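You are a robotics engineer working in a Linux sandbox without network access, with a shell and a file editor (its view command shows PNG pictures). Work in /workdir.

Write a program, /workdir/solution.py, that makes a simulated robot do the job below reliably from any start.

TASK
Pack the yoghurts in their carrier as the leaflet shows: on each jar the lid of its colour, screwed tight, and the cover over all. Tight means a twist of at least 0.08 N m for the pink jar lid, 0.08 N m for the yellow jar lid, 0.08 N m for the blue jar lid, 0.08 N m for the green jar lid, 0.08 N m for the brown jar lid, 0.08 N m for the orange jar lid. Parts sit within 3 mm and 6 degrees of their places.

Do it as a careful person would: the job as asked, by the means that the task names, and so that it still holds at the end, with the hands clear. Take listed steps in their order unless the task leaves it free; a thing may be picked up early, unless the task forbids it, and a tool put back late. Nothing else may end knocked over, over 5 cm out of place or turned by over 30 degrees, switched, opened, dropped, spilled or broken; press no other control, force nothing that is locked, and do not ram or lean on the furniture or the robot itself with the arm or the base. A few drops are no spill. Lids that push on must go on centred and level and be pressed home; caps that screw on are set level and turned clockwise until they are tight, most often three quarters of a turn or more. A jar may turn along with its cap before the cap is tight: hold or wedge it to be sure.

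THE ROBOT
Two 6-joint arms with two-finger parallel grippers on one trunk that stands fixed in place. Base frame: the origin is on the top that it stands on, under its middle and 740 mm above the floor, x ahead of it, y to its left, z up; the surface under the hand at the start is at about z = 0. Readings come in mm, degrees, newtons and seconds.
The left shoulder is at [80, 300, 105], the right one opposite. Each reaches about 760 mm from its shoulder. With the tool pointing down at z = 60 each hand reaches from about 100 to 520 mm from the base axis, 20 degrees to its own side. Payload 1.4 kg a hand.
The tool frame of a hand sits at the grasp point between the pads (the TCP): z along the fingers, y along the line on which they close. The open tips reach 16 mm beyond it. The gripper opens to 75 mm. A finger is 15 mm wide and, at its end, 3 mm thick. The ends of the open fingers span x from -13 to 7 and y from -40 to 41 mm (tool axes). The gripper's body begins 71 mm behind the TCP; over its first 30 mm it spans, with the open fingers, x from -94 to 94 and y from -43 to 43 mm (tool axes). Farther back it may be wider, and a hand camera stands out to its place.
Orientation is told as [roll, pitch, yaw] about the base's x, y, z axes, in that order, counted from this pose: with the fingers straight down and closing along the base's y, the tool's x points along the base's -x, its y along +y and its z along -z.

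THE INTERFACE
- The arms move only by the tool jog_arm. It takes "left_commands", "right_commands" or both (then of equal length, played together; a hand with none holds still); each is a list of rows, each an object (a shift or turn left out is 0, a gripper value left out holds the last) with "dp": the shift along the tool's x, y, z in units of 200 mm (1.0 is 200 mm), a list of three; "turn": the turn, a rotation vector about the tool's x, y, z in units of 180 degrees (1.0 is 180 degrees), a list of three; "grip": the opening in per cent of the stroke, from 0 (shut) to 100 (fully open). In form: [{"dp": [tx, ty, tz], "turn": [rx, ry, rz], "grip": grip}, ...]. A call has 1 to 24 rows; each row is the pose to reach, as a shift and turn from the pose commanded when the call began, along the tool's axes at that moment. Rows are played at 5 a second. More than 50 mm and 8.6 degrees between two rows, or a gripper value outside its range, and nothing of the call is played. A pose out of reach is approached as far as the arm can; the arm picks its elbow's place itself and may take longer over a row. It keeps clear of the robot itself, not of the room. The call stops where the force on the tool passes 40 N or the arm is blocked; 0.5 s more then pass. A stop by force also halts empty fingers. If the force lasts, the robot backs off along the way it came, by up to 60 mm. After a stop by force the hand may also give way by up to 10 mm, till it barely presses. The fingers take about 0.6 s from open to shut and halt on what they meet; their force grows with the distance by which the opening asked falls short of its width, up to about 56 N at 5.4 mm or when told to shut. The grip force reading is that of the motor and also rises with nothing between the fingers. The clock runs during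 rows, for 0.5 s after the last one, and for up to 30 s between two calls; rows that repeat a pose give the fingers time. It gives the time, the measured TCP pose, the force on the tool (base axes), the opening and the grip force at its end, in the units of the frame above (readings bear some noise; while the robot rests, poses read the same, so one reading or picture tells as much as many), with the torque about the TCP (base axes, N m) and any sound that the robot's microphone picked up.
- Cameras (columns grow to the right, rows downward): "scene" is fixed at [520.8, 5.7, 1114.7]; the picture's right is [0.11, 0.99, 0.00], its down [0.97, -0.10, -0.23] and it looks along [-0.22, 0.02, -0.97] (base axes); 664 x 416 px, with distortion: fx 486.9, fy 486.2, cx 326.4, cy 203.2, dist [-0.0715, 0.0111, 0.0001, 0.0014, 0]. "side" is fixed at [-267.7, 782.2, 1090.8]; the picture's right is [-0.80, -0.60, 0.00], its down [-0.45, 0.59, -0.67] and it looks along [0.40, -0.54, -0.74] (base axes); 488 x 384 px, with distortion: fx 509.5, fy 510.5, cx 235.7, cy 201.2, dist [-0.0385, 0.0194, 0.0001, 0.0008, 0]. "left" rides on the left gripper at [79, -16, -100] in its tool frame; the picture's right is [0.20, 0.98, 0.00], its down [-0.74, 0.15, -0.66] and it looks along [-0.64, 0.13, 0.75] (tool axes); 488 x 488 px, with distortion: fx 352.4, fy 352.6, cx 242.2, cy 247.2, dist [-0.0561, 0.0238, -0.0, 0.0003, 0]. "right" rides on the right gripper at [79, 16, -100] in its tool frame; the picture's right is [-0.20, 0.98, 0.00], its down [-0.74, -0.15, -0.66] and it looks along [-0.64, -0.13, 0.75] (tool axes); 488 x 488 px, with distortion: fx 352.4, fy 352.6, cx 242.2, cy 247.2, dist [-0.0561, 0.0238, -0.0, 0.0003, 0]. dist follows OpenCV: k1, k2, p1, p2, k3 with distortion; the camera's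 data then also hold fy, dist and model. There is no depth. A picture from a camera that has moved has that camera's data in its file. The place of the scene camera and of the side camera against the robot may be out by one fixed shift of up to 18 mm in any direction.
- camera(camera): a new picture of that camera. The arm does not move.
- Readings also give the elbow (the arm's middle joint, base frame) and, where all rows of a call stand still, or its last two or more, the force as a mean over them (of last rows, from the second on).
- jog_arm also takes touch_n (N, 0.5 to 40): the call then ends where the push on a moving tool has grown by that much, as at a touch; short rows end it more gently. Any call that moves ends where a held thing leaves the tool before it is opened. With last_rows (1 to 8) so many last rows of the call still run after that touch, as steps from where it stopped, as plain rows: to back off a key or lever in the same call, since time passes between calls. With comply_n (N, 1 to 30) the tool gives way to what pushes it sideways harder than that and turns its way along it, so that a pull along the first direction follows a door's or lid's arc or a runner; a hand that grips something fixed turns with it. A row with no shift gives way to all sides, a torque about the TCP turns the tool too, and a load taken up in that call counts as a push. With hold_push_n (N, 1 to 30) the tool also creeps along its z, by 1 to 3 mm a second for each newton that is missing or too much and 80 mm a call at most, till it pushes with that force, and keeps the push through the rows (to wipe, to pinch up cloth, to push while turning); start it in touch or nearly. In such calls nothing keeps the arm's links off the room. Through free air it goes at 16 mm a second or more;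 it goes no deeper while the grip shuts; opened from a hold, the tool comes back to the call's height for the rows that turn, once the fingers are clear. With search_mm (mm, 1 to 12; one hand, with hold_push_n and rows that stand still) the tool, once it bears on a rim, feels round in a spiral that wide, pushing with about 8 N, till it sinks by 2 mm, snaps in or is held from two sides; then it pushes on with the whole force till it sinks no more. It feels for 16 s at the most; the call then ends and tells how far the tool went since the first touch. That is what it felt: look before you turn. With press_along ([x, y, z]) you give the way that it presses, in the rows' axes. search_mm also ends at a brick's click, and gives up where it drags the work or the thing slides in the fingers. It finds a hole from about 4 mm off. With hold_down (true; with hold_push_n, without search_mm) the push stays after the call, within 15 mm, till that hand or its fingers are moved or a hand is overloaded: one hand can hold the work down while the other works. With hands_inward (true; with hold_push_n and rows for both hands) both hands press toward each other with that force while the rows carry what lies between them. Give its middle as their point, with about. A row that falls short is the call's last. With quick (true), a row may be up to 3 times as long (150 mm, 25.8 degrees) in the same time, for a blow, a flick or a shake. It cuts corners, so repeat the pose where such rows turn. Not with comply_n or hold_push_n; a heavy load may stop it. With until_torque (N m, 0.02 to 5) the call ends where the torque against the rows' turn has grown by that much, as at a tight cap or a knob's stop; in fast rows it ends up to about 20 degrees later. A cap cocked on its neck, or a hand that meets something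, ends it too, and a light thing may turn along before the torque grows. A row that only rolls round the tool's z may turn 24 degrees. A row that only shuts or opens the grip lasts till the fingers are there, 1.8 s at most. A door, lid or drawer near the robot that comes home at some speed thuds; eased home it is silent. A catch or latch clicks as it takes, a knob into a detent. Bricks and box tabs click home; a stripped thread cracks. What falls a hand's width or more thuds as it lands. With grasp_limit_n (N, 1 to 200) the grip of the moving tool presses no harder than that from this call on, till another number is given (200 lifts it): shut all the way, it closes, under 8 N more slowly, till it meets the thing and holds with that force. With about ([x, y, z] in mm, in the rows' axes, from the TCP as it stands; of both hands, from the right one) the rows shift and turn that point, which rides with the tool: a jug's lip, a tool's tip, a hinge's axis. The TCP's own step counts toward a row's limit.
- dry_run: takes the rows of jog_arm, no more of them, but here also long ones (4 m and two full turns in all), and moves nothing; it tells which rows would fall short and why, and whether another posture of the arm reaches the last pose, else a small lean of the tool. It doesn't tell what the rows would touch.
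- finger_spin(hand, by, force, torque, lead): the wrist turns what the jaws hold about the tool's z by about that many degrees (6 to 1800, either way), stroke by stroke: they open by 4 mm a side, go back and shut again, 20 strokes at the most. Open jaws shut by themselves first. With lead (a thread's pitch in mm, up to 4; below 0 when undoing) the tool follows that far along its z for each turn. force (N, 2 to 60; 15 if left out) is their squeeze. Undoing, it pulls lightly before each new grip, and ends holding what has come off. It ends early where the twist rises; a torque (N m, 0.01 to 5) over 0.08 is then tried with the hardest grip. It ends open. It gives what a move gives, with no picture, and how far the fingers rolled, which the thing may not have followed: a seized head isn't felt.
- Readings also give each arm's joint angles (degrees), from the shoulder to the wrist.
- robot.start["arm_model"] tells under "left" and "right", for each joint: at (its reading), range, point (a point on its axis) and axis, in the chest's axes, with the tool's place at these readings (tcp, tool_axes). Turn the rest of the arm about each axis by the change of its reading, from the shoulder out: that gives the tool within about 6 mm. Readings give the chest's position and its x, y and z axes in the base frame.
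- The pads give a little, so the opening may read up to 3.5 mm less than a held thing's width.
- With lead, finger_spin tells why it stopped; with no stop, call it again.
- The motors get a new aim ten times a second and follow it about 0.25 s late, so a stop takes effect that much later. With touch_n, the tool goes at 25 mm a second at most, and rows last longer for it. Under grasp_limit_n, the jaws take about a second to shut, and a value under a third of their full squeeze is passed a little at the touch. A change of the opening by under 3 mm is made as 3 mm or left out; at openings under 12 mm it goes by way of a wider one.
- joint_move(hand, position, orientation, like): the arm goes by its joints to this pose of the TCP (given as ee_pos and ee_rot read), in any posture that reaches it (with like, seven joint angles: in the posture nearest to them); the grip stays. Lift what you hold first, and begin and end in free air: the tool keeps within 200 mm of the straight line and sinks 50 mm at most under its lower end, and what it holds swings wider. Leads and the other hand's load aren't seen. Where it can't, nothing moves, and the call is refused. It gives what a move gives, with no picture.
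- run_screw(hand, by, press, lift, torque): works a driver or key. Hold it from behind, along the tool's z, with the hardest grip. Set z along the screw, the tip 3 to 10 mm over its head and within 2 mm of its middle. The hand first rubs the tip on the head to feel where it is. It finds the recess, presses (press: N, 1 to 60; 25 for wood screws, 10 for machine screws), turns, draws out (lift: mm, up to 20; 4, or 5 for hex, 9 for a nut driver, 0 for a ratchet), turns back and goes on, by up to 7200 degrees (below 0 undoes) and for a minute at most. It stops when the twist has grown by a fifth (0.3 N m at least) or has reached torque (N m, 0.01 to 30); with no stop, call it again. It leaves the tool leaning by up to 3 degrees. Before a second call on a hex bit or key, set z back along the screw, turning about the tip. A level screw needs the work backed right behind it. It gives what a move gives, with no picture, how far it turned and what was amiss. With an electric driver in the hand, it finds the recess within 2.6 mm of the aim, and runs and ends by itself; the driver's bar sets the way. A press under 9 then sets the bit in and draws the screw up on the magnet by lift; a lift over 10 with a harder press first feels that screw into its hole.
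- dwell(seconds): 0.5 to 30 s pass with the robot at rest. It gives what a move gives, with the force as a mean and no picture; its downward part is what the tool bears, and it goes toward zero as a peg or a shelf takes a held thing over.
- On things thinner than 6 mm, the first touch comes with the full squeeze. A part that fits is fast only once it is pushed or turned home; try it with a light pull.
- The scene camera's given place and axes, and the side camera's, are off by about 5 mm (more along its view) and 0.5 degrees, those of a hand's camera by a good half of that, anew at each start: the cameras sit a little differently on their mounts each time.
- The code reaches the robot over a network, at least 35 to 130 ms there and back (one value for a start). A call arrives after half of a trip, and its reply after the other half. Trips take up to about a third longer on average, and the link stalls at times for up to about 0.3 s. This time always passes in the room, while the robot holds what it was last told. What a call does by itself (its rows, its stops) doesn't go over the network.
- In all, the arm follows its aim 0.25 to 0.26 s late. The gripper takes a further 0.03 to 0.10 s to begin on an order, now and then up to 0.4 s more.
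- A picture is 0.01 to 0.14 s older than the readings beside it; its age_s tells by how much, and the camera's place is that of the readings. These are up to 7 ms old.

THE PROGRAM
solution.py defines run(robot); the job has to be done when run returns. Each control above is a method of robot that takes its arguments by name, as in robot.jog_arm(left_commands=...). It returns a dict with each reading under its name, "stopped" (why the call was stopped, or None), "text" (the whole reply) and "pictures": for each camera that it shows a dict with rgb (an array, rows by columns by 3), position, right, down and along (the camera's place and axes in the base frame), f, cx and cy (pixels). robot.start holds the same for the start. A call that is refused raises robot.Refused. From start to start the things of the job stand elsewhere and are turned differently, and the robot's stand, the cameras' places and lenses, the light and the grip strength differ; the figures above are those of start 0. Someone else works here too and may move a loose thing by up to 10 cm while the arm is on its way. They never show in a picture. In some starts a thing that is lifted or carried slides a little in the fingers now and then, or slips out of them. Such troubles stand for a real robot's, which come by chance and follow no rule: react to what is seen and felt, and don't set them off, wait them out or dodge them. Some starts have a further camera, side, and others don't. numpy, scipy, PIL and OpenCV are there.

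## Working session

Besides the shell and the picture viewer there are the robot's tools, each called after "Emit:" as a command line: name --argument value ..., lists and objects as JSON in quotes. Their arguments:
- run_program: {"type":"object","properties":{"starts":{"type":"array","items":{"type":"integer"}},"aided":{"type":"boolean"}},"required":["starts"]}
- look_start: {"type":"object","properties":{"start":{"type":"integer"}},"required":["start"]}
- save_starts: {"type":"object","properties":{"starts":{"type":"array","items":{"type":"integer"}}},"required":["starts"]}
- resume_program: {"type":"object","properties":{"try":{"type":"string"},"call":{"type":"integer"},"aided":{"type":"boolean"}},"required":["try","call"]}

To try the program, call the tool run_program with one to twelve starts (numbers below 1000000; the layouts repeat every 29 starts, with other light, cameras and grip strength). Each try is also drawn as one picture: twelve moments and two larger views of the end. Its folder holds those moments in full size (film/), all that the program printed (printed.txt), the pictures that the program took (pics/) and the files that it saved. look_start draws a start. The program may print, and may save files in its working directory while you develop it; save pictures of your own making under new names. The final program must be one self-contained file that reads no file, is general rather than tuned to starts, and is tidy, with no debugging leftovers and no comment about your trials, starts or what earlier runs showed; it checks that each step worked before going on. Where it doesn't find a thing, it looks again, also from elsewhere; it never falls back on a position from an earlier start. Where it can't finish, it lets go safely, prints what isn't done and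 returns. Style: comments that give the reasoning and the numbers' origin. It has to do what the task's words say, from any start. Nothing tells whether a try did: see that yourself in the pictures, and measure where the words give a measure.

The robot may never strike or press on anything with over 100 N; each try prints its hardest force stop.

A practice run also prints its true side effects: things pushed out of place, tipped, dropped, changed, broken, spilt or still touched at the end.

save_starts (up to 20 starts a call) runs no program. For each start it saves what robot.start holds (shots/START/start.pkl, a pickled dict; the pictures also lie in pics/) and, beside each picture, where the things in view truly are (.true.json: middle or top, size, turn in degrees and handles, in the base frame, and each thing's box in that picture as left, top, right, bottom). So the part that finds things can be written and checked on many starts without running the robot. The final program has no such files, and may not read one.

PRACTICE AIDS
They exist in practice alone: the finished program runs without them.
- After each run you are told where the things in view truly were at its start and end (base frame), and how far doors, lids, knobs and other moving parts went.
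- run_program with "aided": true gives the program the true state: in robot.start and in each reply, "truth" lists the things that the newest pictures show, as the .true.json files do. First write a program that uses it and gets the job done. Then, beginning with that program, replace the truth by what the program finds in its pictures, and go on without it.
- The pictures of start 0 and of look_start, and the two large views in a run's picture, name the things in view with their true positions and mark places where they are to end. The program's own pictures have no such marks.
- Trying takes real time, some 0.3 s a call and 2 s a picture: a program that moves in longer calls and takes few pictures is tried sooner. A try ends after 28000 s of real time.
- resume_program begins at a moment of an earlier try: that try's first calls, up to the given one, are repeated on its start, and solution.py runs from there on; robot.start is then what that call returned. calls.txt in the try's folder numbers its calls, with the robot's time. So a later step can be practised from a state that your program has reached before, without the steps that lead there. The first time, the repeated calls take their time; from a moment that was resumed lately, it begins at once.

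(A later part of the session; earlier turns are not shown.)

View /workdir/runs/040_start481/film.png

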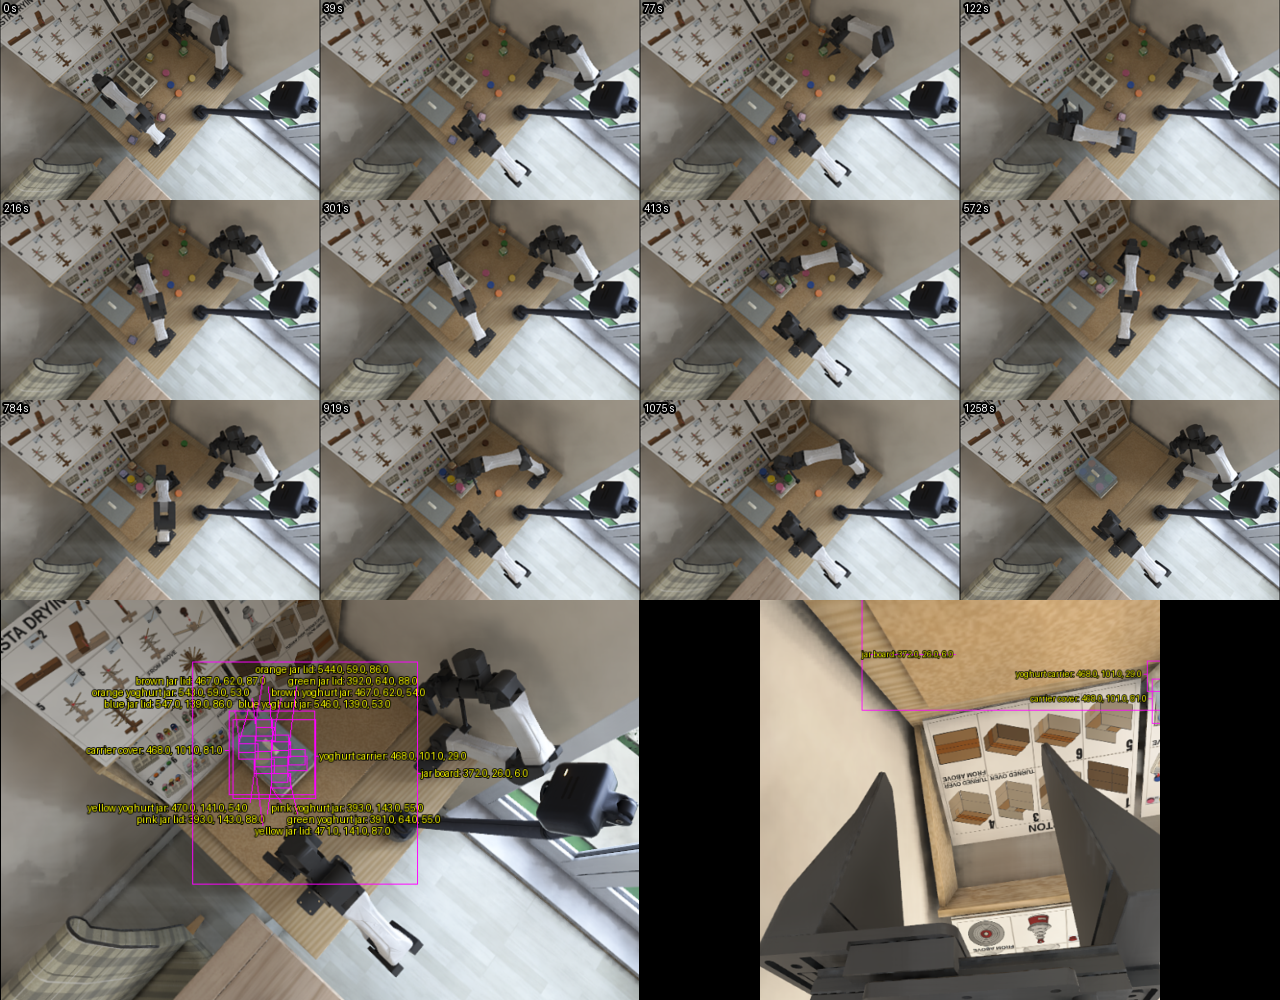

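```bash
cd /workdir; ls runs/040_start481 | head -20; cat src/45_carrier.py | sed -n 1,145p; sed -n 1,135p src/20_room.py
```

```text
calls.txt
film
film.png
pics
printed.txt
solution.py


# ---------------------------------------------------------------- the carrier, and calibration on it
# Measured in pictures: a 224 x 152 top with six square pockets, on a base that is 6 mm wider all round.

POCKET_HALF, POCKET_FLOOR, LEDGE = 26.1, -12., 8.
CARRIER_TOP = np.array([112., 76., 18.])
# The leaflet's "from above" picture: pink, yellow, blue in the far row, green, brown, orange in the near one. The
# carrier is the same at both ends, so one that stands crosswise may be read from either side.
POCKETS = {'pink': (-76, 40), 'yellow': (0, 40), 'blue': (76, 40),
           'green': (-76, -40), 'brown': (0, -40), 'orange': (76, -40)}
POCKET_RIMS = [np.concatenate(part) for part in
               zip(*(rectangle(POCKET_HALF, POCKET_HALF, CARRIER_TOP[2], 8, middle) for middle in POCKETS.values()))]
TOP_RIM = rectangle(*CARRIER_TOP, 12)
CARRIER_Z = 2 * BOARD_HALF[2] + CARRIER_HALF[2]


def facing(at, view, points, normals):
    """The cosine between each normal and the way to the camera."""
    return (unit(carry(inv(at), view.at[None, :3, 3]) - points) * normals).sum(-1)


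def carrier_outline(at, view):
    points, normals = POCKET_RIMS
    edges = [Edges(points, np.cross(normals, UP), normals, view.lightness, .035)]
    points, normals = TOP_RIM
    edges.append(Edges(points, np.cross(normals, UP), -normals, view.lightness, .035))
    return edges


def carrier_guesses(view, count):
    """Poses at which the picture, flattened onto the level of the carrier's top, looks most like that top."""
    cell, half = 5., 28
    x, y = np.meshgrid(np.arange(40, 760, cell), np.arange(-520, 520, cell), indexing='ij')
    pixels = view.project(np.stack([x, y, np.full_like(x, CARRIER_Z + CARRIER_TOP[2])], -1))
    free = (sample(view.free, pixels) > .5).astype(np.float32)
    flat = sample(cv2.GaussianBlur(view.lightness, (0, 0), 2), pixels) * free
    grid = np.stack(np.meshgrid(*[np.arange(-half, half + 1) * cell] * 2, indexing='ij'), -1)
    guesses = []
    for yaw in np.arange(-160, 20, 6):
        u, v = np.moveaxis(abs(grid @ rot(2, yaw)[:2, :2]), -1, 0)
        inside = ((u < 112) & (v < 76)).astype(np.float32)
        white = inside * ~((abs(wrap(u, 76)) < 25) & (abs(v - 40) < 25))
        area, bright, total, on_white, squares = (
            cv2.filter2D(image, -1, kernel, borderType=cv2.BORDER_CONSTANT) for image, kernel in
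            ((free, inside), (free, white), (flat, inside), (flat, white), (flat * flat, inside)))
        area = np.maximum(area, 1)
        spread = np.maximum(squares - total ** 2 / area, 0) + .005 * area
        match = (on_white - total * bright / area) / np.sqrt(spread * np.maximum(bright - bright ** 2 / area, 1))
        match *= np.sqrt(area / inside.sum())
        peaks = np.argwhere((match == cv2.dilate(match, np.ones((9, 9)))) & (match > .25))
        guesses += [(match[i, j], x[i, j], y[i, j], yaw) for i, j in peaks]
    chosen = []
    for guess in sorted(guesses, reverse=True):
        if len(chosen) < count and all(np.hypot(guess[1] - c[1], guess[2] - c[2]) > 20 or
                                       abs(wrap(guess[3] - c[3], 180)) > 8 for c in chosen):
            chosen.append(guess)
    return [shift(x, y, CARRIER_Z) @ turn(2, yaw) for _, x, y, yaw in chosen]


def see_carrier(view, expected=None, search=True, prisms=lambda at: (), outline=carrier_outline):
    """The carrier's pose as this view shows it, or None."""
    def lying_flat(poses):
        return np.c_[np.degrees(poses[:, :2, 2]) / 3, (poses[:, 2, 3] - CARRIER_Z) / 8] * view.arm.mount.any()

    def fit(guess, reaches):
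        at, support = snap(guess, [view], outline, reaches, lying_flat, prisms(guess))
        on_steps, seen = support[0]
        plausible = tilt(at) < 12 and abs(at[2, 3] - CARRIER_Z) < 45 and on_steps > max(40, .6 * seen)
        return (3 * on_steps - 2 * seen, at) if plausible else (-np.inf, None)

    if expected is not None:
        at = fit(expected, (5, 3, 1.5, 1, 1))[1]
        if at is not None or not search:
            return at
    guesses = carrier_guesses(view, 8)
    if expected is not None:
        guesses += [expected @ shift(x, y) for x, y in zip(*combinations((-18, 0, 18), (-18, 0, 18)))]
        guesses = [at @ turn(2, 180 * np.round(heading(inv(at) @ expected) / 180)) for at in guesses]
    fits = [fit(guess, (16, 12, 8, 5, 3, 1.5, 1)) for guess in guesses]
    return max(fits, key=lambda f: f[0], default=(0, None))[1]


def white_of(sightings):
    """The log of the colour of the white carrier in these views. Its top may glare, but its pockets lie in shade."""
    points = np.array(combinations(np.arange(-104, 105, 8), np.arange(-68, 69, 8), CARRIER_TOP[2:])).T
    colours = np.concatenate([sample(view.rgb, pixels)[sample(view.free, pixels) > .9]
                              for view, at in sightings for pixels in [view.pixels(carry(at, points))]]) + 1.
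    strongest = colours.max(1)
    colours = colours[strongest <= max(245, np.percentile(strongest, 5))]
    colours = colours[colours[:, 1] >= np.median(colours[:, 1])]
    return np.median(np.log(colours / colours[:, 1:2]), 0)


def errors_of(arm, z):
    """An arm's joint offsets, camera mount and base for 15 numbers given in standard deviations.

    The spreads were measured: most of the error lies in the wrist, and whatever the offsets are, the tool's place
    reads about right in the posture in which the arm starts."""
    offsets = z[:6] * (.7, .6, .7, 3, 1.5, 2.2)
    mount = z[6:12] * (2.5, 2.5, 2.5, .3, .3, .3)
    moved = forward(arm.told_base, arm.first_q + offsets) - forward(arm.told_base, arm.first_q)
    return offsets, mount, arm.told_base - moved[:3, 3] + (-2.5, -1.5, 0) + 2 * z[12:]


def calibrate(arms, sightings):
    """Finds each arm's errors from views of the carrier, and gives the carrier's last pose.

    A sighting is a view with the carrier's pose in its camera's frame. All must put the carrier at one place, or at
    two if it was moved in between. A last view that stands alone is more likely a bad fit than such a move."""
    noise = np.array([.5, .5, .5, .15, .15, .15])
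    seen = np.array([at for _, at in sightings])
    rough = np.array([view.at for view, _ in sightings]) @ seen
    halves = np.round((heading(rough) - heading(rough[-1])) / 180)      # the carrier looks the same both ways round
    seen, rough = seen @ turn(2, 180 * halves), rough @ turn(2, 180 * halves)
    q_read = np.array([view.q_read for view, _ in sightings])
    owner = np.array([arms.index(view.arm) for view, _ in sightings])

    def solve(first_after):
        def places(z):
            return np.array([shift(*rough[k, :2, 3], CARRIER_Z) @ turn(2, heading(rough[k])) @
                             twist(part * [30, 30, .6, .4, .4, 5]) for k, part in ((0, z[30:36]), (-1, z[36:]))])

        def residuals(z):
            miss = inv(places(z))[(np.arange(len(seen)) >= first_after).astype(int)]
            for k, arm in enumerate(arms):
                offsets, mount, base = errors_of(arm, z[15 * k:15 * k + 15])
                own = owner == k
                miss[own] = (miss[own] @ forward(base, q_read[own] + offsets) @ twist(mount) @
                             told_eye(arm.side) @ seen[own])
            turns = Rotation.from_matrix(miss[:, :3, :3]).as_rotvec(degrees=True)
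            return np.r_[(np.c_[miss[:, :3, 3], turns] / noise).ravel(), z]

        rough_fit = least_squares(residuals, np.zeros(42), loss='soft_l1', f_scale=3, max_nfev=15)
        fit = least_squares(residuals, rough_fit.x, loss='cauchy', f_scale=3, max_nfev=15)
        return fit.cost + (15 if first_after else 0), fit.x, places(fit.x)[1]

    best = solve(0)
    if best[0] > 15 + 5 * len(seen):            # noise alone costs about 3 a view
        best = min([best] + [solve(k) for k in range(1, len(seen) - 1)], key=lambda fit: fit[0])
    for k, arm in enumerate(arms):
        arm.offsets, arm.mount, arm.base = errors_of(arm, best[1][15 * k:15 * k + 15])
        if k in owner:
            arm.white = white_of([sighting for sighting in sightings if sighting[0].arm is arm])
    return best[2]


# ---------------------------------------------------------------- shapes and clearances

class Prism:
    """A box whose upright edges are rounded: jars, lids, carrier, cover and arm links all have this form."""

    def __init__(self, at, half, radius=0.):
        self.at, self.half, self.radius = at, np.asarray(half, float), radius

    def distance(self, points):
        local = abs((points - self.at[:3, 3]) @ self.at[:3, :3]) - self.half
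        x, y, z = local[..., 0] + self.radius, local[..., 1] + self.radius, local[..., 2]
        across = np.hypot(np.maximum(x, 0), np.maximum(y, 0)) + np.minimum(np.maximum(x, y), 0) - self.radius
        return np.hypot(np.maximum(across, 0), np.maximum(z, 0)) + np.minimum(np.maximum(across, z), 0)

    def bounds(self):
        reach = abs(self.at[:3, :3]) @ (self.half - [self.radius, self.radius, 0])
        reach += self.radius * np.hypot(self.at[:3, 0], self.at[:3, 1])
        return self.at[:3, 3] - reach, self.at[:3, 3] + reach


def block(low, high):
    low, high = np.asarray(low, float), np.asarray(high, float)
    return Prism(pose(p=(low + high) / 2), (high - low) / 2)


def rod(a, b, radius):
    z = unit(b - a)
    x = unit(np.cross(z, np.eye(3)[np.argmin(abs(z))]))
    return Prism(pose(np.c_[x, np.cross(z, x), z], (a + b) / 2), (radius, radius, norm(b - a) / 2 + radius), radius)


AMPLE = 30.                                     # a gap wider than this is of no further interest


def gaps(balls, prisms):
    """The gap between each ball (x, y, z, radius) and the nearest prism."""
    flat = balls.reshape(-1, 4)
    x, y, z, radius = np.ascontiguousarray(flat.T)
    reach, gap = radius + AMPLE, np.full(len(flat), AMPLE)
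    under = z - reach
    for prism in prisms:
        low, high = prism.bounds()
        near = np.flatnonzero(under < high[2])
        for values, axis in (y, 1), (x, 0), (z, 2):
            v, r = values[near], reach[near]
            near = near[(v + r > low[axis]) & (v - r < high[axis])]
        gap[near] = np.minimum(gap[near], prism.distance(flat[near, :3]) - radius[near])
    return gap.reshape(balls.shape[:-1])


# A finger's cross sections in the tool frame, measured in hand-camera pictures: z, least x, thickness. The other
# edge runs straight at x = 7.
FINGER = np.array([[16, -4, 2.5], [14, -5, 3], [0, -18, 8], [-22, -36, 14.5], [-42, -55, 19.5], [-58, -88, 26]])
FINGER_EDGE = 7.
FULL_OPENING = 75.


def hand_balls(side, opening):
    """Balls that cover the hand, in the tool frame. The first ten are the finger tips."""
    balls = []
    for z, count in (14, 2), (6, 3), (-5, 3), (-19, 3), (-35, 4), (-53, 4):
        least, thickness = (np.interp(-z, -FINGER[:, 0], FINGER[:, k]) for k in (1, 2))
        r = max(thickness / 2, 2)
        balls += [(x, sign * (opening / 2 + r), z, r)
                  for x in np.linspace(least + r, FINGER_EDGE - r, count) for sign in (-1, 1)]
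    balls += [(x, y, -83, 16) for x in (-81, -56, -31, -5) for y in (-30, 0, 30)]         # the fingers' rail
    balls += [(-44, 0, z, 34) for z in (-115, -150, -185)]                                # gripper and roll motors
    balls += [(95, -18 * side, -113, 20), (60, -12 * side, -122, 14), (20, -6 * side, -122, 14)]    # camera, stalk
    return np.array(balls, float)


TIPS = slice(0, 10)


def place_balls(M, balls):
    centres = carry(M, balls[:, :3])
    return np.concatenate([centres, np.broadcast_to(balls[:, 3:], centres.shape[:-1] + (1,))], -1)


def link_balls(base, q):
    """Balls that cover the arm from the elbow's bracket to the wrist motors, with some millimetres to spare."""
    _, _, elbow, wrist, hub, ahead = skeleton(base, q)
    centres = [hub + 45 * ahead, hub + 80 * ahead] + [elbow + t * (wrist - elbow) for t in (0, .25, .5, .75, 1)]
    centres, radii = np.stack(centres, -2), np.c_[[36., 36, 84, 62, 54, 48, 48]]
    return np.concatenate([centres, np.broadcast_to(radii, centres.shape[:-1] + (1,))], -1)


# The things of the job, as measured in pictures. Each pose lies in the middle of the thing's bounding box, with z up
# when it stands upright.
JAR_HALF = np.array([25., 25., 37.5])
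LID_RADIUS, LID_HALF = 24., 8.
CARRIER_HALF = np.array([118., 82., 18.])
COVER_HALF = np.array([116., 80., 44.])
BOARD_HALF = np.array([170., 400., 6.])
TABLE_WIDTH, WALL_GAP = 916., 10.               # the table's left edge is open, and the wall runs along its right one
COVER_BODY, COVER_BAR = Prism(shift(z=-11), (115.8, 79.8, 33)), Prism(shift(z=34), (29.6, 8.2, 10))
SHAPES = {'jar': [Prism(shift(z=-7.5), (25, 25, 30), 8), Prism(shift(z=29), (21, 21, 8.5), 21)],
          'lid': [Prism(pose(), (LID_RADIUS, LID_RADIUS, LID_HALF), LID_RADIUS)],
          'carrier': [Prism(pose(), CARRIER_HALF)], 'cover': [COVER_BODY, COVER_BAR]}
PERIODS = {'jar': 90, 'lid': 15, 'carrier': 180, 'cover': 180}      # turns after which each is alike; any, for a lid


def ball_grid(radius, *values):
    centres = np.array(combinations(*values), float).T
    return np.c_[centres, np.full(len(centres), radius)]


BALLS = {'jar': ball_grid(16, (-12, 12), (-12, 12), (-24, 0, 22)),
         'lid': ball_grid(10, (-12, 0, 12), (-12, 0, 12), [0]),
         'cover': np.r_[ball_grid(12, np.linspace(-106, 106, 9), (-70, 70), [-34]),
                        ball_grid(12, (-106, 106), (-42, -14, 14, 42), [-34]),
                        ball_grid(12, (-106, 0, 106), (-70, 0, 70), [12])]}


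class Thing:
    def __init__(self, kind, colour=None):
        self.kind, self.colour = kind, colour
        self.name = f'{colour} {kind}' if colour else kind
        self.at = None                          # its pose, while that is known and no hand holds it
        self.seat = None                        # its pose in the carrier's frame, once it is packed
        self.turned, self.tight = 0., False     # for a lid on its jar
        self.doubted, self.doubts = False, 0
        self.evidence = 0.                      # how sure it is that a jar's mouth is at its +z end
        self.misses = 0                         # how often it has failed to go in since it was taken
        self.losses = 0                         # how often the whole table was searched for it in vain
        self.tried = []                         # the arms and tool poses with which taking it has failed

    @property
    def done(self):
        return self.tight if self.kind == 'lid' else self.seat is not None

    def doubt(self):
        """Marks it for a fresh look and try. If two such looks found it where it was, it is just hard to see."""
```

Emit:
run_program --starts '[484,485,486,487,488,489,490,491,492,493]'

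```text
start 484: the program ran to its end; ended at 1509 s after 773 calls; force stops 0; side effects: none; picture: runs/041_start484/film.png
truly, at the start (base frame, mm): yoghurt carrier middle [362.0, 26.0, 30.0], turned -90.0 degrees; pink yoghurt jar middle [258.0, 392.0, 50.0], turned -156.0 degrees; yellow yoghurt jar middle [464.0, -187.0, 50.0], turned -108.0 degrees; blue yoghurt jar middle [161.0, -2.0, 38.0], turned -36.0 degrees; green yoghurt jar middle [588.0, -267.0, 41.0], turned -111.0 degrees; brown yoghurt jar middle [204.0, 125.0, 50.0], turned 52.0 degrees; orange yoghurt jar middle [584.0, -64.0, 38.0], turned 78.0 degrees; carrier cover middle [442.0, 298.0, 56.0], turned -90.0 degrees; pink jar lid middle [394.0, -228.0, 20.0], turned 1.0 degrees; yellow jar lid middle [292.0, -271.0, 20.0], turned 62.0 degrees; blue jar lid middle [260.0, -175.0, 20.0], turned 25.0 degrees; green jar lid middle [538.0, -175.0, 20.0], turned -171.0 degrees; brown jar lid middle [426.0, -382.0, 17.0], turned -32.0 degrees; orange jar lid middle [213.0, -88.0, 20.0], turned -63.0 degrees; jar board middle [372.0, 26.0, 6.0], turned -90.0 degrees; carton leaflet middle [703.0, -192.0, 133.0], turned -90.0 degrees
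truly, at the end (base frame, mm): yoghurt carrier middle [362.0, 26.0, 30.0], turned -90.0 degrees; pink yoghurt jar middle [403.0, 103.0, 56.0], turned -180.0 degrees; yellow yoghurt jar middle [403.0, 27.0, 56.0], turned 0.0 degrees; blue yoghurt jar middle [402.0, -49.0, 56.0], turned -90.0 degrees; green yoghurt jar middle [323.0, 103.0, 56.0], turned 0.0 degrees; brown yoghurt jar middle [322.0, 27.0, 56.0], turned 91.0 degrees; orange yoghurt jar middle [321.0, -50.0, 56.0], turned 90.0 degrees; carrier cover middle [361.0, 27.0, 82.0], turned 90.0 degrees; pink jar lid middle [403.0, 103.0, 88.0], turned -47.0 degrees; yellow jar lid middle [403.0, 27.0, 88.0], turned 113.0 degrees; blue jar lid middle [402.0, -49.0, 88.0], turned 73.0 degrees; green jar lid middle [323.0, 103.0, 88.0], turned -152.0 degrees; brown jar lid middle [322.0, 27.0, 88.0], turned 41.0 degrees; orange jar lid middle [321.0, -50.0, 88.0], turned -51.0 degrees; jar board middle [372.0, 26.0, 6.0], turned -90.0 degrees
the carrier is not where it was
the blue lid is not where it was
the pink lid stands on the rim
there is no room to turn the pink lid
the brown lid is not where it was
the left hand met something on its way
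All is packed.

start 485: the program ran to its end; ended at 1319 s after 777 calls; force stops 0; side effects: none; picture: runs/041_start485/film.png
truly, at the start (base frame, mm): yoghurt carrier middle [368.0, 54.0, 30.0], turned -90.0 degrees; pink yoghurt jar middle [216.0, 392.0, 50.0], turned 46.0 degrees; yellow yoghurt jar middle [460.0, -250.0, 50.0], turned 114.0 degrees; blue yoghurt jar middle [276.0, 245.0, 50.0], turned 170.0 degrees; green yoghurt jar middle [363.0, -207.0, 50.0], turned 121.0 degrees; brown yoghurt jar middle [172.0, 28.0, 41.0], turned 115.0 degrees; orange yoghurt jar middle [523.0, -21.0, 50.0], turned -59.0 degrees; carrier cover middle [448.0, 326.0, 56.0], turned -90.0 degrees; pink jar lid middle [455.0, -115.0, 20.0], turned 42.0 degrees; yellow jar lid middle [214.0, -336.0, 17.0], turned 53.0 degrees; blue jar lid middle [241.0, -46.0, 20.0], turned 98.0 degrees; green jar lid middle [557.0, -251.0, 17.0], turned -9.0 degrees; brown jar lid middle [363.0, -316.0, 20.0], turned 54.0 degrees; orange jar lid middle [165.0, -249.0, 8.0], turned -93.0 degrees; jar board middle [378.0, 54.0, 6.0], turned -90.0 degrees; yoghurt leaflet middle [687.0, 254.0, 133.0], turned -92.0 degrees
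truly, at the end (base frame, mm): yoghurt carrier middle [368.0, 54.0, 30.0], turned -90.0 degrees; pink yoghurt jar middle [408.0, 131.0, 56.0], turned -90.0 degrees; yellow yoghurt jar middle [408.0, 55.0, 56.0], turned -180.0 degrees; blue yoghurt jar middle [408.0, -21.0, 56.0], turned -90.0 degrees; green yoghurt jar middle [328.0, 131.0, 56.0], turned 90.0 degrees; brown yoghurt jar middle [328.0, 55.0, 56.0], turned 90.0 degrees; orange yoghurt jar middle [328.0, -21.0, 56.0], turned 0.0 degrees; carrier cover middle [369.0, 55.0, 82.0], turned -90.0 degrees; pink jar lid middle [408.0, 131.0, 88.0], turned -20.0 degrees; yellow jar lid middle [408.0, 55.0, 88.0], turned 138.0 degrees; blue jar lid middle [408.0, -21.0, 88.0], turned 2.0 degrees; green jar lid middle [328.0, 131.0, 88.0], turned 2.0 degrees; brown jar lid middle [328.0, 55.0, 88.0], turned 24.0 degrees; orange jar lid middle [328.0, -21.0, 88.0], turned -113.0 degrees; jar board middle [378.0, 54.0, 6.0], turned -90.0 degrees
the green lid is not where it was
the green lid is not where it was
there is no way to take the orange lid
there is no way to take the orange lid
there is no way to take the orange lid
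there is no way to take the orange lid
there is no way to take the orange lid
there is no way to take the orange lid
there is no way to take the orange lid
there is no way to take the orange lid
there is no way to take the orange lid
there is no way to take the orange lid
the orange lid is not where it was
there is no way to take the orange lid
All is packed.

start 486: the program ran to its end; ended at 1398 s after 743 calls; force stops 0; side effects: none; picture: runs/041_start486/film.png
truly, at the start (base frame, mm): yoghurt carrier middle [362.0, -24.0, 30.0], turned -90.0 degrees; pink yoghurt jar middle [179.0, 328.0, 44.0], turned 49.0 degrees; yellow yoghurt jar middle [499.0, -257.0, 50.0], turned 43.0 degrees; blue yoghurt jar middle [157.0, 175.0, 38.0], turned 129.0 degrees; green yoghurt jar middle [445.0, -408.0, 50.0], turned -2.0 degrees; brown yoghurt jar middle [283.0, 316.0, 50.0], turned -89.0 degrees; orange yoghurt jar middle [582.0, -66.0, 32.0], turned 140.0 degrees; carrier cover middle [450.0, 350.0, 54.0], turned -178.0 degrees; pink jar lid middle [559.0, -335.0, 15.0], turned 1.0 degrees; yellow jar lid middle [270.0, -436.0, 16.0], turned -1.0 degrees; blue jar lid middle [192.0, -318.0, 16.0], turned 71.0 degrees; green jar lid middle [401.0, -231.0, 20.0], turned 75.0 degrees; brown jar lid middle [355.0, -430.0, 18.0], turned -81.0 degrees; orange jar lid middle [219.0, 35.0, 20.0], turned 63.0 degrees; jar board middle [372.0, -24.0, 6.0], turned -90.0 degrees; carton leaflet middle [703.0, -243.0, 133.0], turned -90.0 degrees
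truly, at the end (base frame, mm): yoghurt carrier middle [362.0, -24.0, 30.0], turned -90.0 degrees; pink yoghurt jar middle [401.0, 53.0, 56.0], turned 90.0 degrees; yellow yoghurt jar middle [403.0, -23.0, 56.0], turned 90.0 degrees; blue yoghurt jar middle [402.0, -99.0, 56.0], turned 90.0 degrees; green yoghurt jar middle [322.0, 53.0, 56.0], turned 0.0 degrees; brown yoghurt jar middle [323.0, -24.0, 56.0], turned -90.0 degrees; orange yoghurt jar middle [322.0, -99.0, 56.0], turned -90.0 degrees; carrier cover middle [363.0, -23.0, 82.0], turned 90.0 degrees; pink jar lid middle [401.0, 53.0, 88.0], turned 20.0 degrees; yellow jar lid middle [403.0, -23.0, 88.0], turned 169.0 degrees; blue jar lid middle [402.0, -99.0, 88.0], turned 141.0 degrees; green jar lid middle [322.0, 53.0, 88.0], turned 103.0 degrees; brown jar lid middle [323.0, -24.0, 88.0], turned -15.0 degrees; orange jar lid middle [322.0, -99.0, 88.0], turned -12.0 degrees; jar board middle [372.0, -24.0, 6.0], turned -90.0 degrees
the pink lid is not held squarely
the right arm was stopped: stopped in row 9 (right hand): the arm was blocked (arm near the robot's body); the commanded pose is now the measured one
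the right arm was stopped: a row fell short
the brown lid is not where it was
All is packed.

start 487: the program ran to its end; ended at 1221 s after 631 calls; force stops 0; side effects: none; picture: runs/041_start487/film.png
truly, at the start (base frame, mm): yoghurt carrier middle [311.0, 36.0, 30.0], turned 0.0 degrees; pink yoghurt jar middle [188.0, 352.0, 50.0], turned -33.0 degrees; yellow yoghurt jar middle [322.0, -453.0, 43.0], turned 82.0 degrees; blue yoghurt jar middle [107.0, 151.0, 38.0], turned -162.0 degrees; green yoghurt jar middle [517.0, -305.0, 44.0], turned 57.0 degrees; brown yoghurt jar middle [246.0, 211.0, 50.0], turned -2.0 degrees; orange yoghurt jar middle [539.0, 7.0, 41.0], turned -8.0 degrees; carrier cover middle [392.0, 248.0, 56.0], turned -90.0 degrees; pink jar lid middle [334.0, -291.0, 20.0], turned -176.0 degrees; yellow jar lid middle [164.0, -114.0, 20.0], turned -168.0 degrees; blue jar lid middle [135.0, -38.0, 15.0], turned -12.0 degrees; green jar lid middle [403.0, -271.0, 20.0], turned 179.0 degrees; brown jar lid middle [498.0, -113.0, 18.0], turned 18.0 degrees; orange jar lid middle [108.0, 65.0, 8.0], turned -49.0 degrees; carton leaflet middle [651.0, -242.0, 133.0], turned -90.0 degrees; yoghurt leaflet middle [651.0, 194.0, 133.0], turned -90.0 degrees
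truly, at the end (base frame, mm): yoghurt carrier middle [311.0, 36.0, 30.0], turned 0.0 degrees; pink yoghurt jar middle [234.0, 76.0, 56.0], turned -89.0 degrees; yellow yoghurt jar middle [312.0, 75.0, 56.0], turned -180.0 degrees; blue yoghurt jar middle [387.0, 78.0, 56.0], turned -179.0 degrees; green yoghurt jar middle [235.0, -5.0, 56.0], turned -180.0 degrees; brown yoghurt jar middle [310.0, -3.0, 56.0], turned 91.0 degrees; orange yoghurt jar middle [387.0, -2.0, 56.0], turned 91.0 degrees; carrier cover middle [310.0, 37.0, 82.0], turned -180.0 degrees; pink jar lid middle [234.0, 76.0, 88.0], turned 147.0 degrees; yellow jar lid middle [312.0, 75.0, 88.0], turned -128.0 degrees; blue jar lid middle [387.0, 78.0, 88.0], turned -159.0 degrees; green jar lid middle [235.0, -5.0, 88.0], turned 158.0 degrees; brown jar lid middle [310.0, -3.0, 88.0], turned 37.0 degrees; orange jar lid middle [387.0, -2.0, 88.0], turned 179.0 degrees; jar board middle [322.0, -24.0, 6.0], turned -90.0 degrees
there is no way to take the yellow jar
the yellow jar is not seen in its pocket
the brown lid is not where it was
the brown lid is not where it was
All is packed.

start 488: the program ran to its end; ended at 1155 s after 634 calls; force stops 0; side effects: none; picture: runs/041_start488/film.png
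truly, at the start (base frame, mm): yoghurt carrier middle [362.0, -24.0, 30.0], turned -90.0 degrees; pink yoghurt jar middle [168.0, 270.0, 43.0], turned -31.0 degrees; yellow yoghurt jar middle [455.0, -210.0, 50.0], turned -81.0 degrees; blue yoghurt jar middle [230.0, 63.0, 50.0], turned -89.0 degrees; green yoghurt jar middle [434.0, -369.0, 50.0], turned 119.0 degrees; brown yoghurt jar middle [158.0, -32.0, 38.0], turned 179.0 degrees; orange yoghurt jar middle [587.0, -311.0, 41.0], turned 70.0 degrees; carrier cover middle [403.0, 249.0, 56.0], turned -92.0 degrees; pink jar lid middle [473.0, -295.0, 20.0], turned 2.0 degrees; yellow jar lid middle [280.0, -437.0, 16.0], turned 162.0 degrees; blue jar lid middle [196.0, -109.0, 18.0], turned -97.0 degrees; brown jar lid middle [365.0, -280.0, 20.0], turned -12.0 degrees; orange jar lid middle [277.0, -326.0, 20.0], turned -17.0 degrees; jar board middle [372.0, -24.0, 6.0], turned -90.0 degrees; carton leaflet middle [701.0, -242.0, 133.0], turned -90.0 degrees; yoghurt leaflet middle [701.0, 194.0, 133.0], turned -90.0 degrees
truly, at the end (base frame, mm): yoghurt carrier middle [362.0, -24.0, 30.0], turned -90.0 degrees; pink yoghurt jar middle [402.0, 53.0, 56.0], turned -90.0 degrees; yellow yoghurt jar middle [402.0, -23.0, 56.0], turned 0.0 degrees; blue yoghurt jar middle [402.0, -101.0, 56.0], turned -90.0 degrees; green yoghurt jar middle [322.0, 52.0, 56.0], turned -90.0 degrees; brown yoghurt jar middle [323.0, -24.0, 56.0], turned 90.0 degrees; orange yoghurt jar middle [322.0, -101.0, 56.0], turned -180.0 degrees; carrier cover middle [361.0, -25.0, 82.0], turned -90.0 degrees; pink jar lid middle [402.0, 53.0, 88.0], turned -44.0 degrees; yellow jar lid middle [402.0, -23.0, 88.0], turned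 -139.0 degrees; blue jar lid middle [402.0, -101.0, 88.0], turned -125.0 degrees; green jar lid middle [322.0, 52.0, 88.0], turned 9.0 degrees; brown jar lid middle [323.0, -24.0, 88.0], turned -25.0 degrees; orange jar lid middle [322.0, -101.0, 88.0], turned -76.0 degrees; jar board middle [372.0, -24.0, 6.0], turned -90.0 degrees
All is packed.

start 489: the program ran to its end; ended at 1351 s after 735 calls; force stops 0; side effects: none; picture: runs/041_start489/film.png
truly, at the start (base frame, mm): yoghurt carrier middle [411.0, 42.0, 30.0], turned 86.0 degrees; pink yoghurt jar middle [143.0, 396.0, 30.0], turned 96.0 degrees; yellow yoghurt jar middle [470.0, -236.0, 50.0], turned -91.0 degrees; blue yoghurt jar middle [145.0, 76.0, 25.0], turned 106.0 degrees; green yoghurt jar middle [472.0, -391.0, 44.0], turned 123.0 degrees; brown yoghurt jar middle [299.0, 291.0, 50.0], turned -63.0 degrees; orange yoghurt jar middle [426.0, -142.0, 50.0], turned 98.0 degrees; carrier cover middle [448.0, 306.0, 56.0], turned -91.0 degrees; pink jar lid middle [546.0, -283.0, 18.0], turned -64.0 degrees; yellow jar lid middle [170.0, -124.0, 8.0], turned -77.0 degrees; blue jar lid middle [182.0, -231.0, 15.0], turned -76.0 degrees; green jar lid middle [511.0, -163.0, 20.0], turned 124.0 degrees; brown jar lid middle [361.0, -357.0, 20.0], turned -80.0 degrees; orange jar lid middle [245.0, -154.0, 20.0], turned 54.0 degrees; jar board middle [374.0, 35.0, 6.0], turned -91.0 degrees; yoghurt leaflet middle [701.0, 244.0, 133.0], turned -90.0 degrees
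truly, at the end (base frame, mm): yoghurt carrier middle [412.0, 42.0, 30.0], turned 86.0 degrees; pink yoghurt jar middle [458.0, 115.0, 56.0], turned -94.0 degrees; yellow yoghurt jar middle [452.0, 40.0, 56.0], turned -94.0 degrees; blue yoghurt jar middle [446.0, -36.0, 56.0], turned -94.0 degrees; green yoghurt jar middle [377.0, 122.0, 56.0], turned 176.0 degrees; brown yoghurt jar middle [372.0, 46.0, 56.0], turned 176.0 degrees; orange yoghurt jar middle [367.0, -30.0, 56.0], turned 176.0 degrees; carrier cover middle [411.0, 42.0, 82.0], turned -94.0 degrees; pink jar lid middle [458.0, 115.0, 88.0], turned 8.0 degrees; yellow jar lid middle [452.0, 40.0, 88.0], turned -26.0 degrees; blue jar lid middle [446.0, -36.0, 88.0], turned 44.0 degrees; green jar lid middle [377.0, 122.0, 88.0], turned 142.0 degrees; brown jar lid middle [372.0, 46.0, 88.0], turned -87.0 degrees; orange jar lid middle [367.0, -30.0, 88.0], turned -83.0 degrees; jar board middle [374.0, 35.0, 6.0], turned -91.0 degrees
the cover is not where it was
the yellow lid is not where it was
the yellow lid is not where it was
All is packed.

start 490: the program ran to its end; ended at 1279 s after 647 calls; force stops 0; side effects: none; picture: runs/041_start490/film.png
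truly, at the start (base frame, mm): yoghurt carrier middle [362.0, 26.0, 30.0], turned -90.0 degrees; pink yoghurt jar middle [287.0, 304.0, 50.0], turned 176.0 degrees; yellow yoghurt jar middle [477.0, -331.0, 50.0], turned -62.0 degrees; blue yoghurt jar middle [165.0, 108.0, 38.0], turned 153.0 degrees; green yoghurt jar middle [591.0, -362.0, 41.0], turned 2.0 degrees; brown yoghurt jar middle [179.0, 212.0, 44.0], turned -126.0 degrees; orange yoghurt jar middle [533.0, 84.0, 50.0], turned -56.0 degrees; carrier cover middle [442.0, 298.0, 56.0], turned -90.0 degrees; pink jar lid middle [517.0, -11.0, 20.0], turned 96.0 degrees; yellow jar lid middle [173.0, -237.0, 8.0], turned 23.0 degrees; blue jar lid middle [272.0, -214.0, 20.0], turned -90.0 degrees; green jar lid middle [333.0, -356.0, 20.0], turned 153.0 degrees; brown jar lid middle [473.0, -151.0, 20.0], turned 30.0 degrees; orange jar lid middle [241.0, -323.0, 20.0], turned -112.0 degrees; jar board middle [372.0, 26.0, 6.0], turned -90.0 degrees; yoghurt leaflet middle [711.0, 249.0, 133.0], turned -89.0 degrees
truly, at the end (base frame, mm): yoghurt carrier middle [362.0, 26.0, 30.0], turned -90.0 degrees; pink yoghurt jar middle [403.0, 103.0, 56.0], turned 1.0 degrees; yellow yoghurt jar middle [403.0, 26.0, 56.0], turned 90.0 degrees; blue yoghurt jar middle [402.0, -49.0, 56.0], turned 180.0 degrees; green yoghurt jar middle [322.0, 103.0, 56.0], turned 0.0 degrees; brown yoghurt jar middle [323.0, 27.0, 56.0], turned -180.0 degrees; orange yoghurt jar middle [323.0, -50.0, 56.0], turned -90.0 degrees; carrier cover middle [363.0, 27.0, 82.0], turned -90.0 degrees; pink jar lid middle [403.0, 103.0, 88.0], turned 91.0 degrees; yellow jar lid middle [403.0, 26.0, 88.0], turned 90.0 degrees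; blue jar lid middle [402.0, -49.0, 88.0], turned -170.0 degrees; green jar lid middle [322.0, 103.0, 88.0], turned -177.0 degrees; brown jar lid middle [323.0, 27.0, 88.0], turned 44.0 degrees; orange jar lid middle [323.0, -50.0, 88.0], turned -19.0 degrees; jar board middle [372.0, 26.0, 6.0], turned -90.0 degrees
the orange lid is not where it was
All is packed.

start 491: the program ran to its end; ended at 1292 s after 655 calls; force stops 1, the hardest at 40 N; side effects: none; picture: runs/041_start491/film.png
truly, at the start (base frame, mm): yoghurt carrier middle [389.0, 69.0, 30.0], turned 11.0 degrees; pink yoghurt jar middle [233.0, 275.0, 50.0], turned 158.0 degrees; yellow yoghurt jar middle [546.0, -166.0, 50.0], turned -79.0 degrees; blue yoghurt jar middle [174.0, 387.0, 41.0], turned 162.0 degrees; green yoghurt jar middle [460.0, -298.0, 50.0], turned -63.0 degrees; brown yoghurt jar middle [144.0, 130.0, 30.0], turned 90.0 degrees; orange yoghurt jar middle [490.0, -80.0, 50.0], turned -49.0 degrees; carrier cover middle [477.0, 338.0, 56.0], turned 107.0 degrees; pink jar lid middle [558.0, -246.0, 18.0], turned 41.0 degrees; yellow jar lid middle [203.0, 18.0, 17.0], turned 159.0 degrees; blue jar lid middle [203.0, -220.0, 17.0], turned -133.0 degrees; green jar lid middle [563.0, -327.0, 16.0], turned -95.0 degrees; brown jar lid middle [386.0, -204.0, 20.0], turned -155.0 degrees; orange jar lid middle [288.0, -165.0, 20.0], turned 68.0 degrees; jar board middle [381.0, 48.0, 6.0], turned -90.0 degrees; yoghurt leaflet middle [701.0, 244.0, 133.0], turned -90.0 degrees
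truly, at the end (base frame, mm): yoghurt carrier middle [389.0, 69.0, 30.0], turned 11.0 degrees; pink yoghurt jar middle [306.0, 95.0, 56.0], turned 101.0 degrees; yellow yoghurt jar middle [381.0, 109.0, 56.0], turned -79.0 degrees; blue yoghurt jar middle [457.0, 124.0, 56.0], turned -79.0 degrees; green yoghurt jar middle [321.0, 16.0, 56.0], turned -78.0 degrees; brown yoghurt jar middle [396.0, 31.0, 56.0], turned 101.0 degrees; orange yoghurt jar middle [472.0, 46.0, 56.0], turned -79.0 degrees; carrier cover middle [389.0, 68.0, 82.0], turned 11.0 degrees; pink jar lid middle [306.0, 95.0, 88.0], turned 48.0 degrees; yellow jar lid middle [381.0, 109.0, 88.0], turned -107.0 degrees; blue jar lid middle [457.0, 124.0, 88.0], turned 66.0 degrees; green jar lid middle [321.0, 16.0, 88.0], turned -63.0 degrees; brown jar lid middle [396.0, 31.0, 88.0], turned 153.0 degrees; orange jar lid middle [472.0, 46.0, 88.0], turned 51.0 degrees; jar board middle [381.0, 48.0, 6.0], turned -90.0 degrees
the yellow jar is not seen in its pocket
the right arm was stopped: stopped in row 3 (right hand): the force on the tool passed its limit at 40 N (the readings are from after the stop); the commanded pose is now the measured one
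the yellow lid is not where it was
All is packed.

start 492: the program ran to its end; ended at 1484 s after 729 calls; force stops 0; side effects: none; picture: runs/041_start492/film.png
truly, at the start (base frame, mm): yoghurt carrier middle [370.0, 38.0, 30.0], turned -90.0 degrees; pink yoghurt jar middle [274.0, 435.0, 50.0], turned -22.0 degrees; yellow yoghurt jar middle [508.0, -144.0, 50.0], turned -91.0 degrees; blue yoghurt jar middle [179.0, 190.0, 43.0], turned -148.0 degrees; green yoghurt jar middle [548.0, -334.0, 50.0], turned 119.0 degrees; brown yoghurt jar middle [245.0, 342.0, 50.0], turned 77.0 degrees; orange yoghurt jar middle [587.0, -86.0, 41.0], turned -104.0 degrees; carrier cover middle [457.0, 323.0, 56.0], turned 111.0 degrees; pink jar lid middle [379.0, -152.0, 20.0], turned -90.0 degrees; yellow jar lid middle [307.0, -180.0, 20.0], turned -79.0 degrees; blue jar lid middle [202.0, -200.0, 18.0], turned 42.0 degrees; green jar lid middle [556.0, -228.0, 17.0], turned -21.0 degrees; brown jar lid middle [362.0, -262.0, 20.0], turned 121.0 degrees; orange jar lid middle [195.0, -295.0, 16.0], turned 89.0 degrees; jar board middle [380.0, 38.0, 6.0], turned -90.0 degrees; carton leaflet middle [701.0, -192.0, 133.0], turned -90.0 degrees
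truly, at the end (base frame, mm): yoghurt carrier middle [370.0, 38.0, 30.0], turned -90.0 degrees; pink yoghurt jar middle [411.0, 114.0, 56.0], turned 0.0 degrees; yellow yoghurt jar middle [411.0, 38.0, 56.0], turned 0.0 degrees; blue yoghurt jar middle [410.0, -37.0, 56.0], turned -180.0 degrees; green yoghurt jar middle [330.0, 114.0, 56.0], turned -91.0 degrees; brown yoghurt jar middle [330.0, 39.0, 56.0], turned 0.0 degrees; orange yoghurt jar middle [330.0, -37.0, 56.0], turned -90.0 degrees; carrier cover middle [370.0, 39.0, 82.0], turned 90.0 degrees; pink jar lid middle [411.0, 114.0, 88.0], turned -155.0 degrees; yellow jar lid middle [411.0, 38.0, 88.0], turned -99.0 degrees; blue jar lid middle [410.0, -37.0, 88.0], turned 55.0 degrees; green jar lid middle [330.0, 114.0, 88.0], turned 30.0 degrees; brown jar lid middle [330.0, 39.0, 88.0], turned -169.0 degrees; orange jar lid middle [330.0, -37.0, 88.0], turned 153.0 degrees; jar board middle [380.0, 38.0, 6.0], turned -90.0 degrees
the carrier is not where it was
the orange jar is not where it was
the orange jar is not where it was
the orange jar is not where it was
the orange jar is not where it was
the right arm has no free way
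the right arm has no free way
the right arm has no free way
the right arm has no free way
All is packed.

start 493: the program ran to its end; ended at 1172 s after 591 calls; force stops 0; side effects: none; picture: runs/041_start493/film.png
truly, at the start (base frame, mm): yoghurt carrier middle [362.0, 26.0, 30.0], turned -90.0 degrees; pink yoghurt jar middle [169.0, 322.0, 43.0], turned 52.0 degrees; yellow yoghurt jar middle [478.0, -174.0, 50.0], turned 127.0 degrees; blue yoghurt jar middle [310.0, 271.0, 50.0], turned 176.0 degrees; green yoghurt jar middle [499.0, -368.0, 50.0], turned -64.0 degrees; brown yoghurt jar middle [215.0, 80.0, 50.0], turned -50.0 degrees; orange yoghurt jar middle [323.0, -361.0, 50.0], turned -173.0 degrees; carrier cover middle [442.0, 298.0, 56.0], turned -90.0 degrees; pink jar lid middle [525.0, -68.0, 20.0], turned 156.0 degrees; yellow jar lid middle [209.0, -351.0, 20.0], turned -108.0 degrees; blue jar lid middle [203.0, -219.0, 20.0], turned -150.0 degrees; green jar lid middle [553.0, -279.0, 16.0], turned 76.0 degrees; brown jar lid middle [392.0, -137.0, 20.0], turned -3.0 degrees; orange jar lid middle [226.0, -66.0, 20.0], turned 117.0 degrees; yoghurt leaflet middle [682.0, 246.0, 133.0], turned -90.0 degrees; jar board middle [372.0, 26.0, 6.0], turned -90.0 degrees
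truly, at the end (base frame, mm): yoghurt carrier middle [362.0, 26.0, 30.0], turned -90.0 degrees; pink yoghurt jar middle [403.0, 102.0, 56.0], turned 90.0 degrees; yellow yoghurt jar middle [402.0, 27.0, 56.0], turned -180.0 degrees; blue yoghurt jar middle [403.0, -49.0, 56.0], turned -180.0 degrees; green yoghurt jar middle [321.0, 103.0, 56.0], turned 0.0 degrees; brown yoghurt jar middle [322.0, 27.0, 56.0], turned 180.0 degrees; orange yoghurt jar middle [322.0, -50.0, 56.0], turned -180.0 degrees; carrier cover middle [361.0, 27.0, 82.0], turned -90.0 degrees; pink jar lid middle [403.0, 102.0, 88.0], turned 161.0 degrees; yellow jar lid middle [402.0, 27.0, 88.0], turned -24.0 degrees; blue jar lid middle [403.0, -49.0, 88.0], turned 100.0 degrees; green jar lid middle [321.0, 103.0, 88.0], turned 99.0 degrees; brown jar lid middle [322.0, 27.0, 88.0], turned -87.0 degrees; orange jar lid middle [322.0, -50.0, 88.0], turned -17.0 degrees; jar board middle [372.0, 26.0, 6.0], turned -90.0 degrees
the pink jar is not where it was
the pink jar is not where it was
All is packed.
```

```bash
cd /workdir; cat pl.py; ls runs/041_start491; grep -n "stopped\|40 N" runs/041_start491/calls.txt | cut -c1-300 | head; head -c 1500 runs/041_start491/calls.txt
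```

```text
"""offline loader for plain (unhooked) runs"""
from dl import *
import json
class Plain:
    def __init__(s,d):
        s.dir='/workdir/runs/'+d
        s.files=sorted((int(os.path.basename(f).split('_')[0]),f) for f in glob.glob(s.dir+'/pics/*.png') if not os.path.basename(f).startswith('000'))
        s.ks=[k for k,_ in s.files]; s.f=dict(s.files)
        s.p=p=Packer(FakeRobot(pickle.load(open('/workdir/shots/0/start.pkl','rb')))); p.by={t.name:t for t in p.room.things}
        c=s.dir+'/cal.pkl'
        if os.path.exists(c):
            st,p.carrier.at,p.room.board,p.room.leaflets,p.room.right_edge=pickle.load(open(c,'rb'))
            for a,x in zip(p.arms,st): a.offsets,a.mount,a.base,a.white=x; a.landmark=p.carrier.at
        else:
            views=[s.view(k) for k in s.ks[2:15]]
            for v in views: p.note_carrier(v)
            p.recalibrate(views); more=[s.view(k) for k in s.ks[15:30]]
            for v in more: p.note_carrier(v,False)
            views+=more; p.recalibrate(views); p.room.board=see_board(views); p.room.leaflets,p.room.right_edge=see_leaflets(views,p.room.board),see_right_edge(views)
            pickle.dump(([(a.offsets,a.mount,a.base,a.white) for a in p.arms],p.carrier.at,p.room.board,p.room.leaflets,p.room.right_edge),open(c,'wb'))
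        for a in p.arms: p.lens[a]=s.view([k for k in s.ks if a.name in os.path.basename(s.f[k])][0])
    def view(s,k,opening=75):
        f=s.f[k]; a=s.p.arms['right' in os.path.basename(f)]
        v=View(a,dict(json.load(open(f[:-3]+'json')),rgb=np.ascontiguousarray(cv2.imread(f)[...,::-1]))); v.k=k; v.opening=opening
        v.blockers=a.trunk(v.q_read+a.offsets); return v
    def showing(s,place,a=0,b=9999,far=450):
        for k in s.ks:
            if a<=k<=b:
                v=s.view(k); uv=v.project(np.array([place],float))
                if sample(v.free,uv)[0]>.9 and norm(v.at[:3,3]-place)<far: yield v
def crop(v,place,half=60,size=240,im=None,text=''):
    uv=v.project(np.array([place],float))[0]; d=norm(v.at[:3,3]-place); h=half*v.focal[0]/d
    M=np.array([[size/2/h,0,size/2-uv[0]*size/2/h],[0,size/2/h,size/2-uv[1]*size/2/h]])
    out=cv2.warpAffine(bgr(v) if im is None else im,M,(size,size),flags=cv2.INTER_CUBIC)
    cv2.putText(out,f'{v.k}{v.arm.name[0]} d{d:.0f} {text}',(3,14),0,.45,(0,255,255),1); return out
def grey(x): return cv2.cvtColor((255*np.clip(x,0,1)).astype(np.uint8),cv2.COLOR_GRAY2BGR)
calls.txt
film
film.png
pics
printed.txt
solution.py
1 0.1 s camera
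2 1.3 s jog_arm
3 2.1 s joint_move
4 2.2 s camera
5 3.5 s jog_arm
6 4.3 s joint_move
7 6.4 s jog_arm
8 11.1 s jog_arm
9 11.2 s camera
10 15.7 s jog_arm
11 15.8 s camera
12 19.5 s jog_arm
13 19.6 s camera
14 22.8 s jog_arm
15 22.8 s camera
16 24.8 s jog_arm
17 24.9 s camera
18 26.9 s jog_arm
19 27.1 s camera
20 31.4 s jog_arm
21 31.4 s camera
22 36.8 s jog_arm
23 39.5 s jog_arm
24 39.6 s camera
25 44.3 s jog_arm
26 44.4 s camera
27 48.6 s jog_arm
28 48.7 s camera
29 53.7 s jog_arm
30 53.8 s camera
31 57.4 s jog_arm
32 57.5 s camera
33 61.8 s jog_arm
34 61.9 s camera
35 69.1 s jog_arm
36 69.2 s camera
37 72.8 s jog_arm
38 72.8 s camera
39 75.0 s jog_arm
40 75.1 s camera
41 78.8 s jog_arm
42 82.5 s jog_arm
43 82.6 s camera
44 84.5 s jog_arm
45 84.6 s camera
46 86.8 s jog_arm
47 86.8 s camera
48 92.5 s jog_arm
49 94.8 s jog_arm
50 94.9 s camera
51 98.8 s jog_arm
52 98.9 s camera
53 102.0 s jog_arm
54 102.1 s camera
55 104.7 s jog_arm
56 104.8 s camera
57 109.2 s jog_arm
58 113.3 s jog_arm
59 113.3 s camera
60 115.3 s jog_arm
61 115.4 s camera
62 117.3 s jog_arm
63 117.4 s camera
64 120.0 s jog_arm
65 120.1 s camera
66 122.0 s jog_arm
67 122.1 s camera
68 125.3 s jog_arm
69 125.4 s camera
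70 160.6 s jog_arm
71 163.3 s jog_arm
72 163.4 s camera
73 167.5 s jog_arm
74 167.6 s camera
75 169.7 s dry_run
76 173.6 s jog_arm
77 176.0 s jog_arm
78 176.1 s camera
79 176.5 s dry_run
80 181.1 s jog_arm
81 181.2 s camera
82 182.8 s jog_arm
83 182.8 s camera
84 184.3 s jog_arm
85
```

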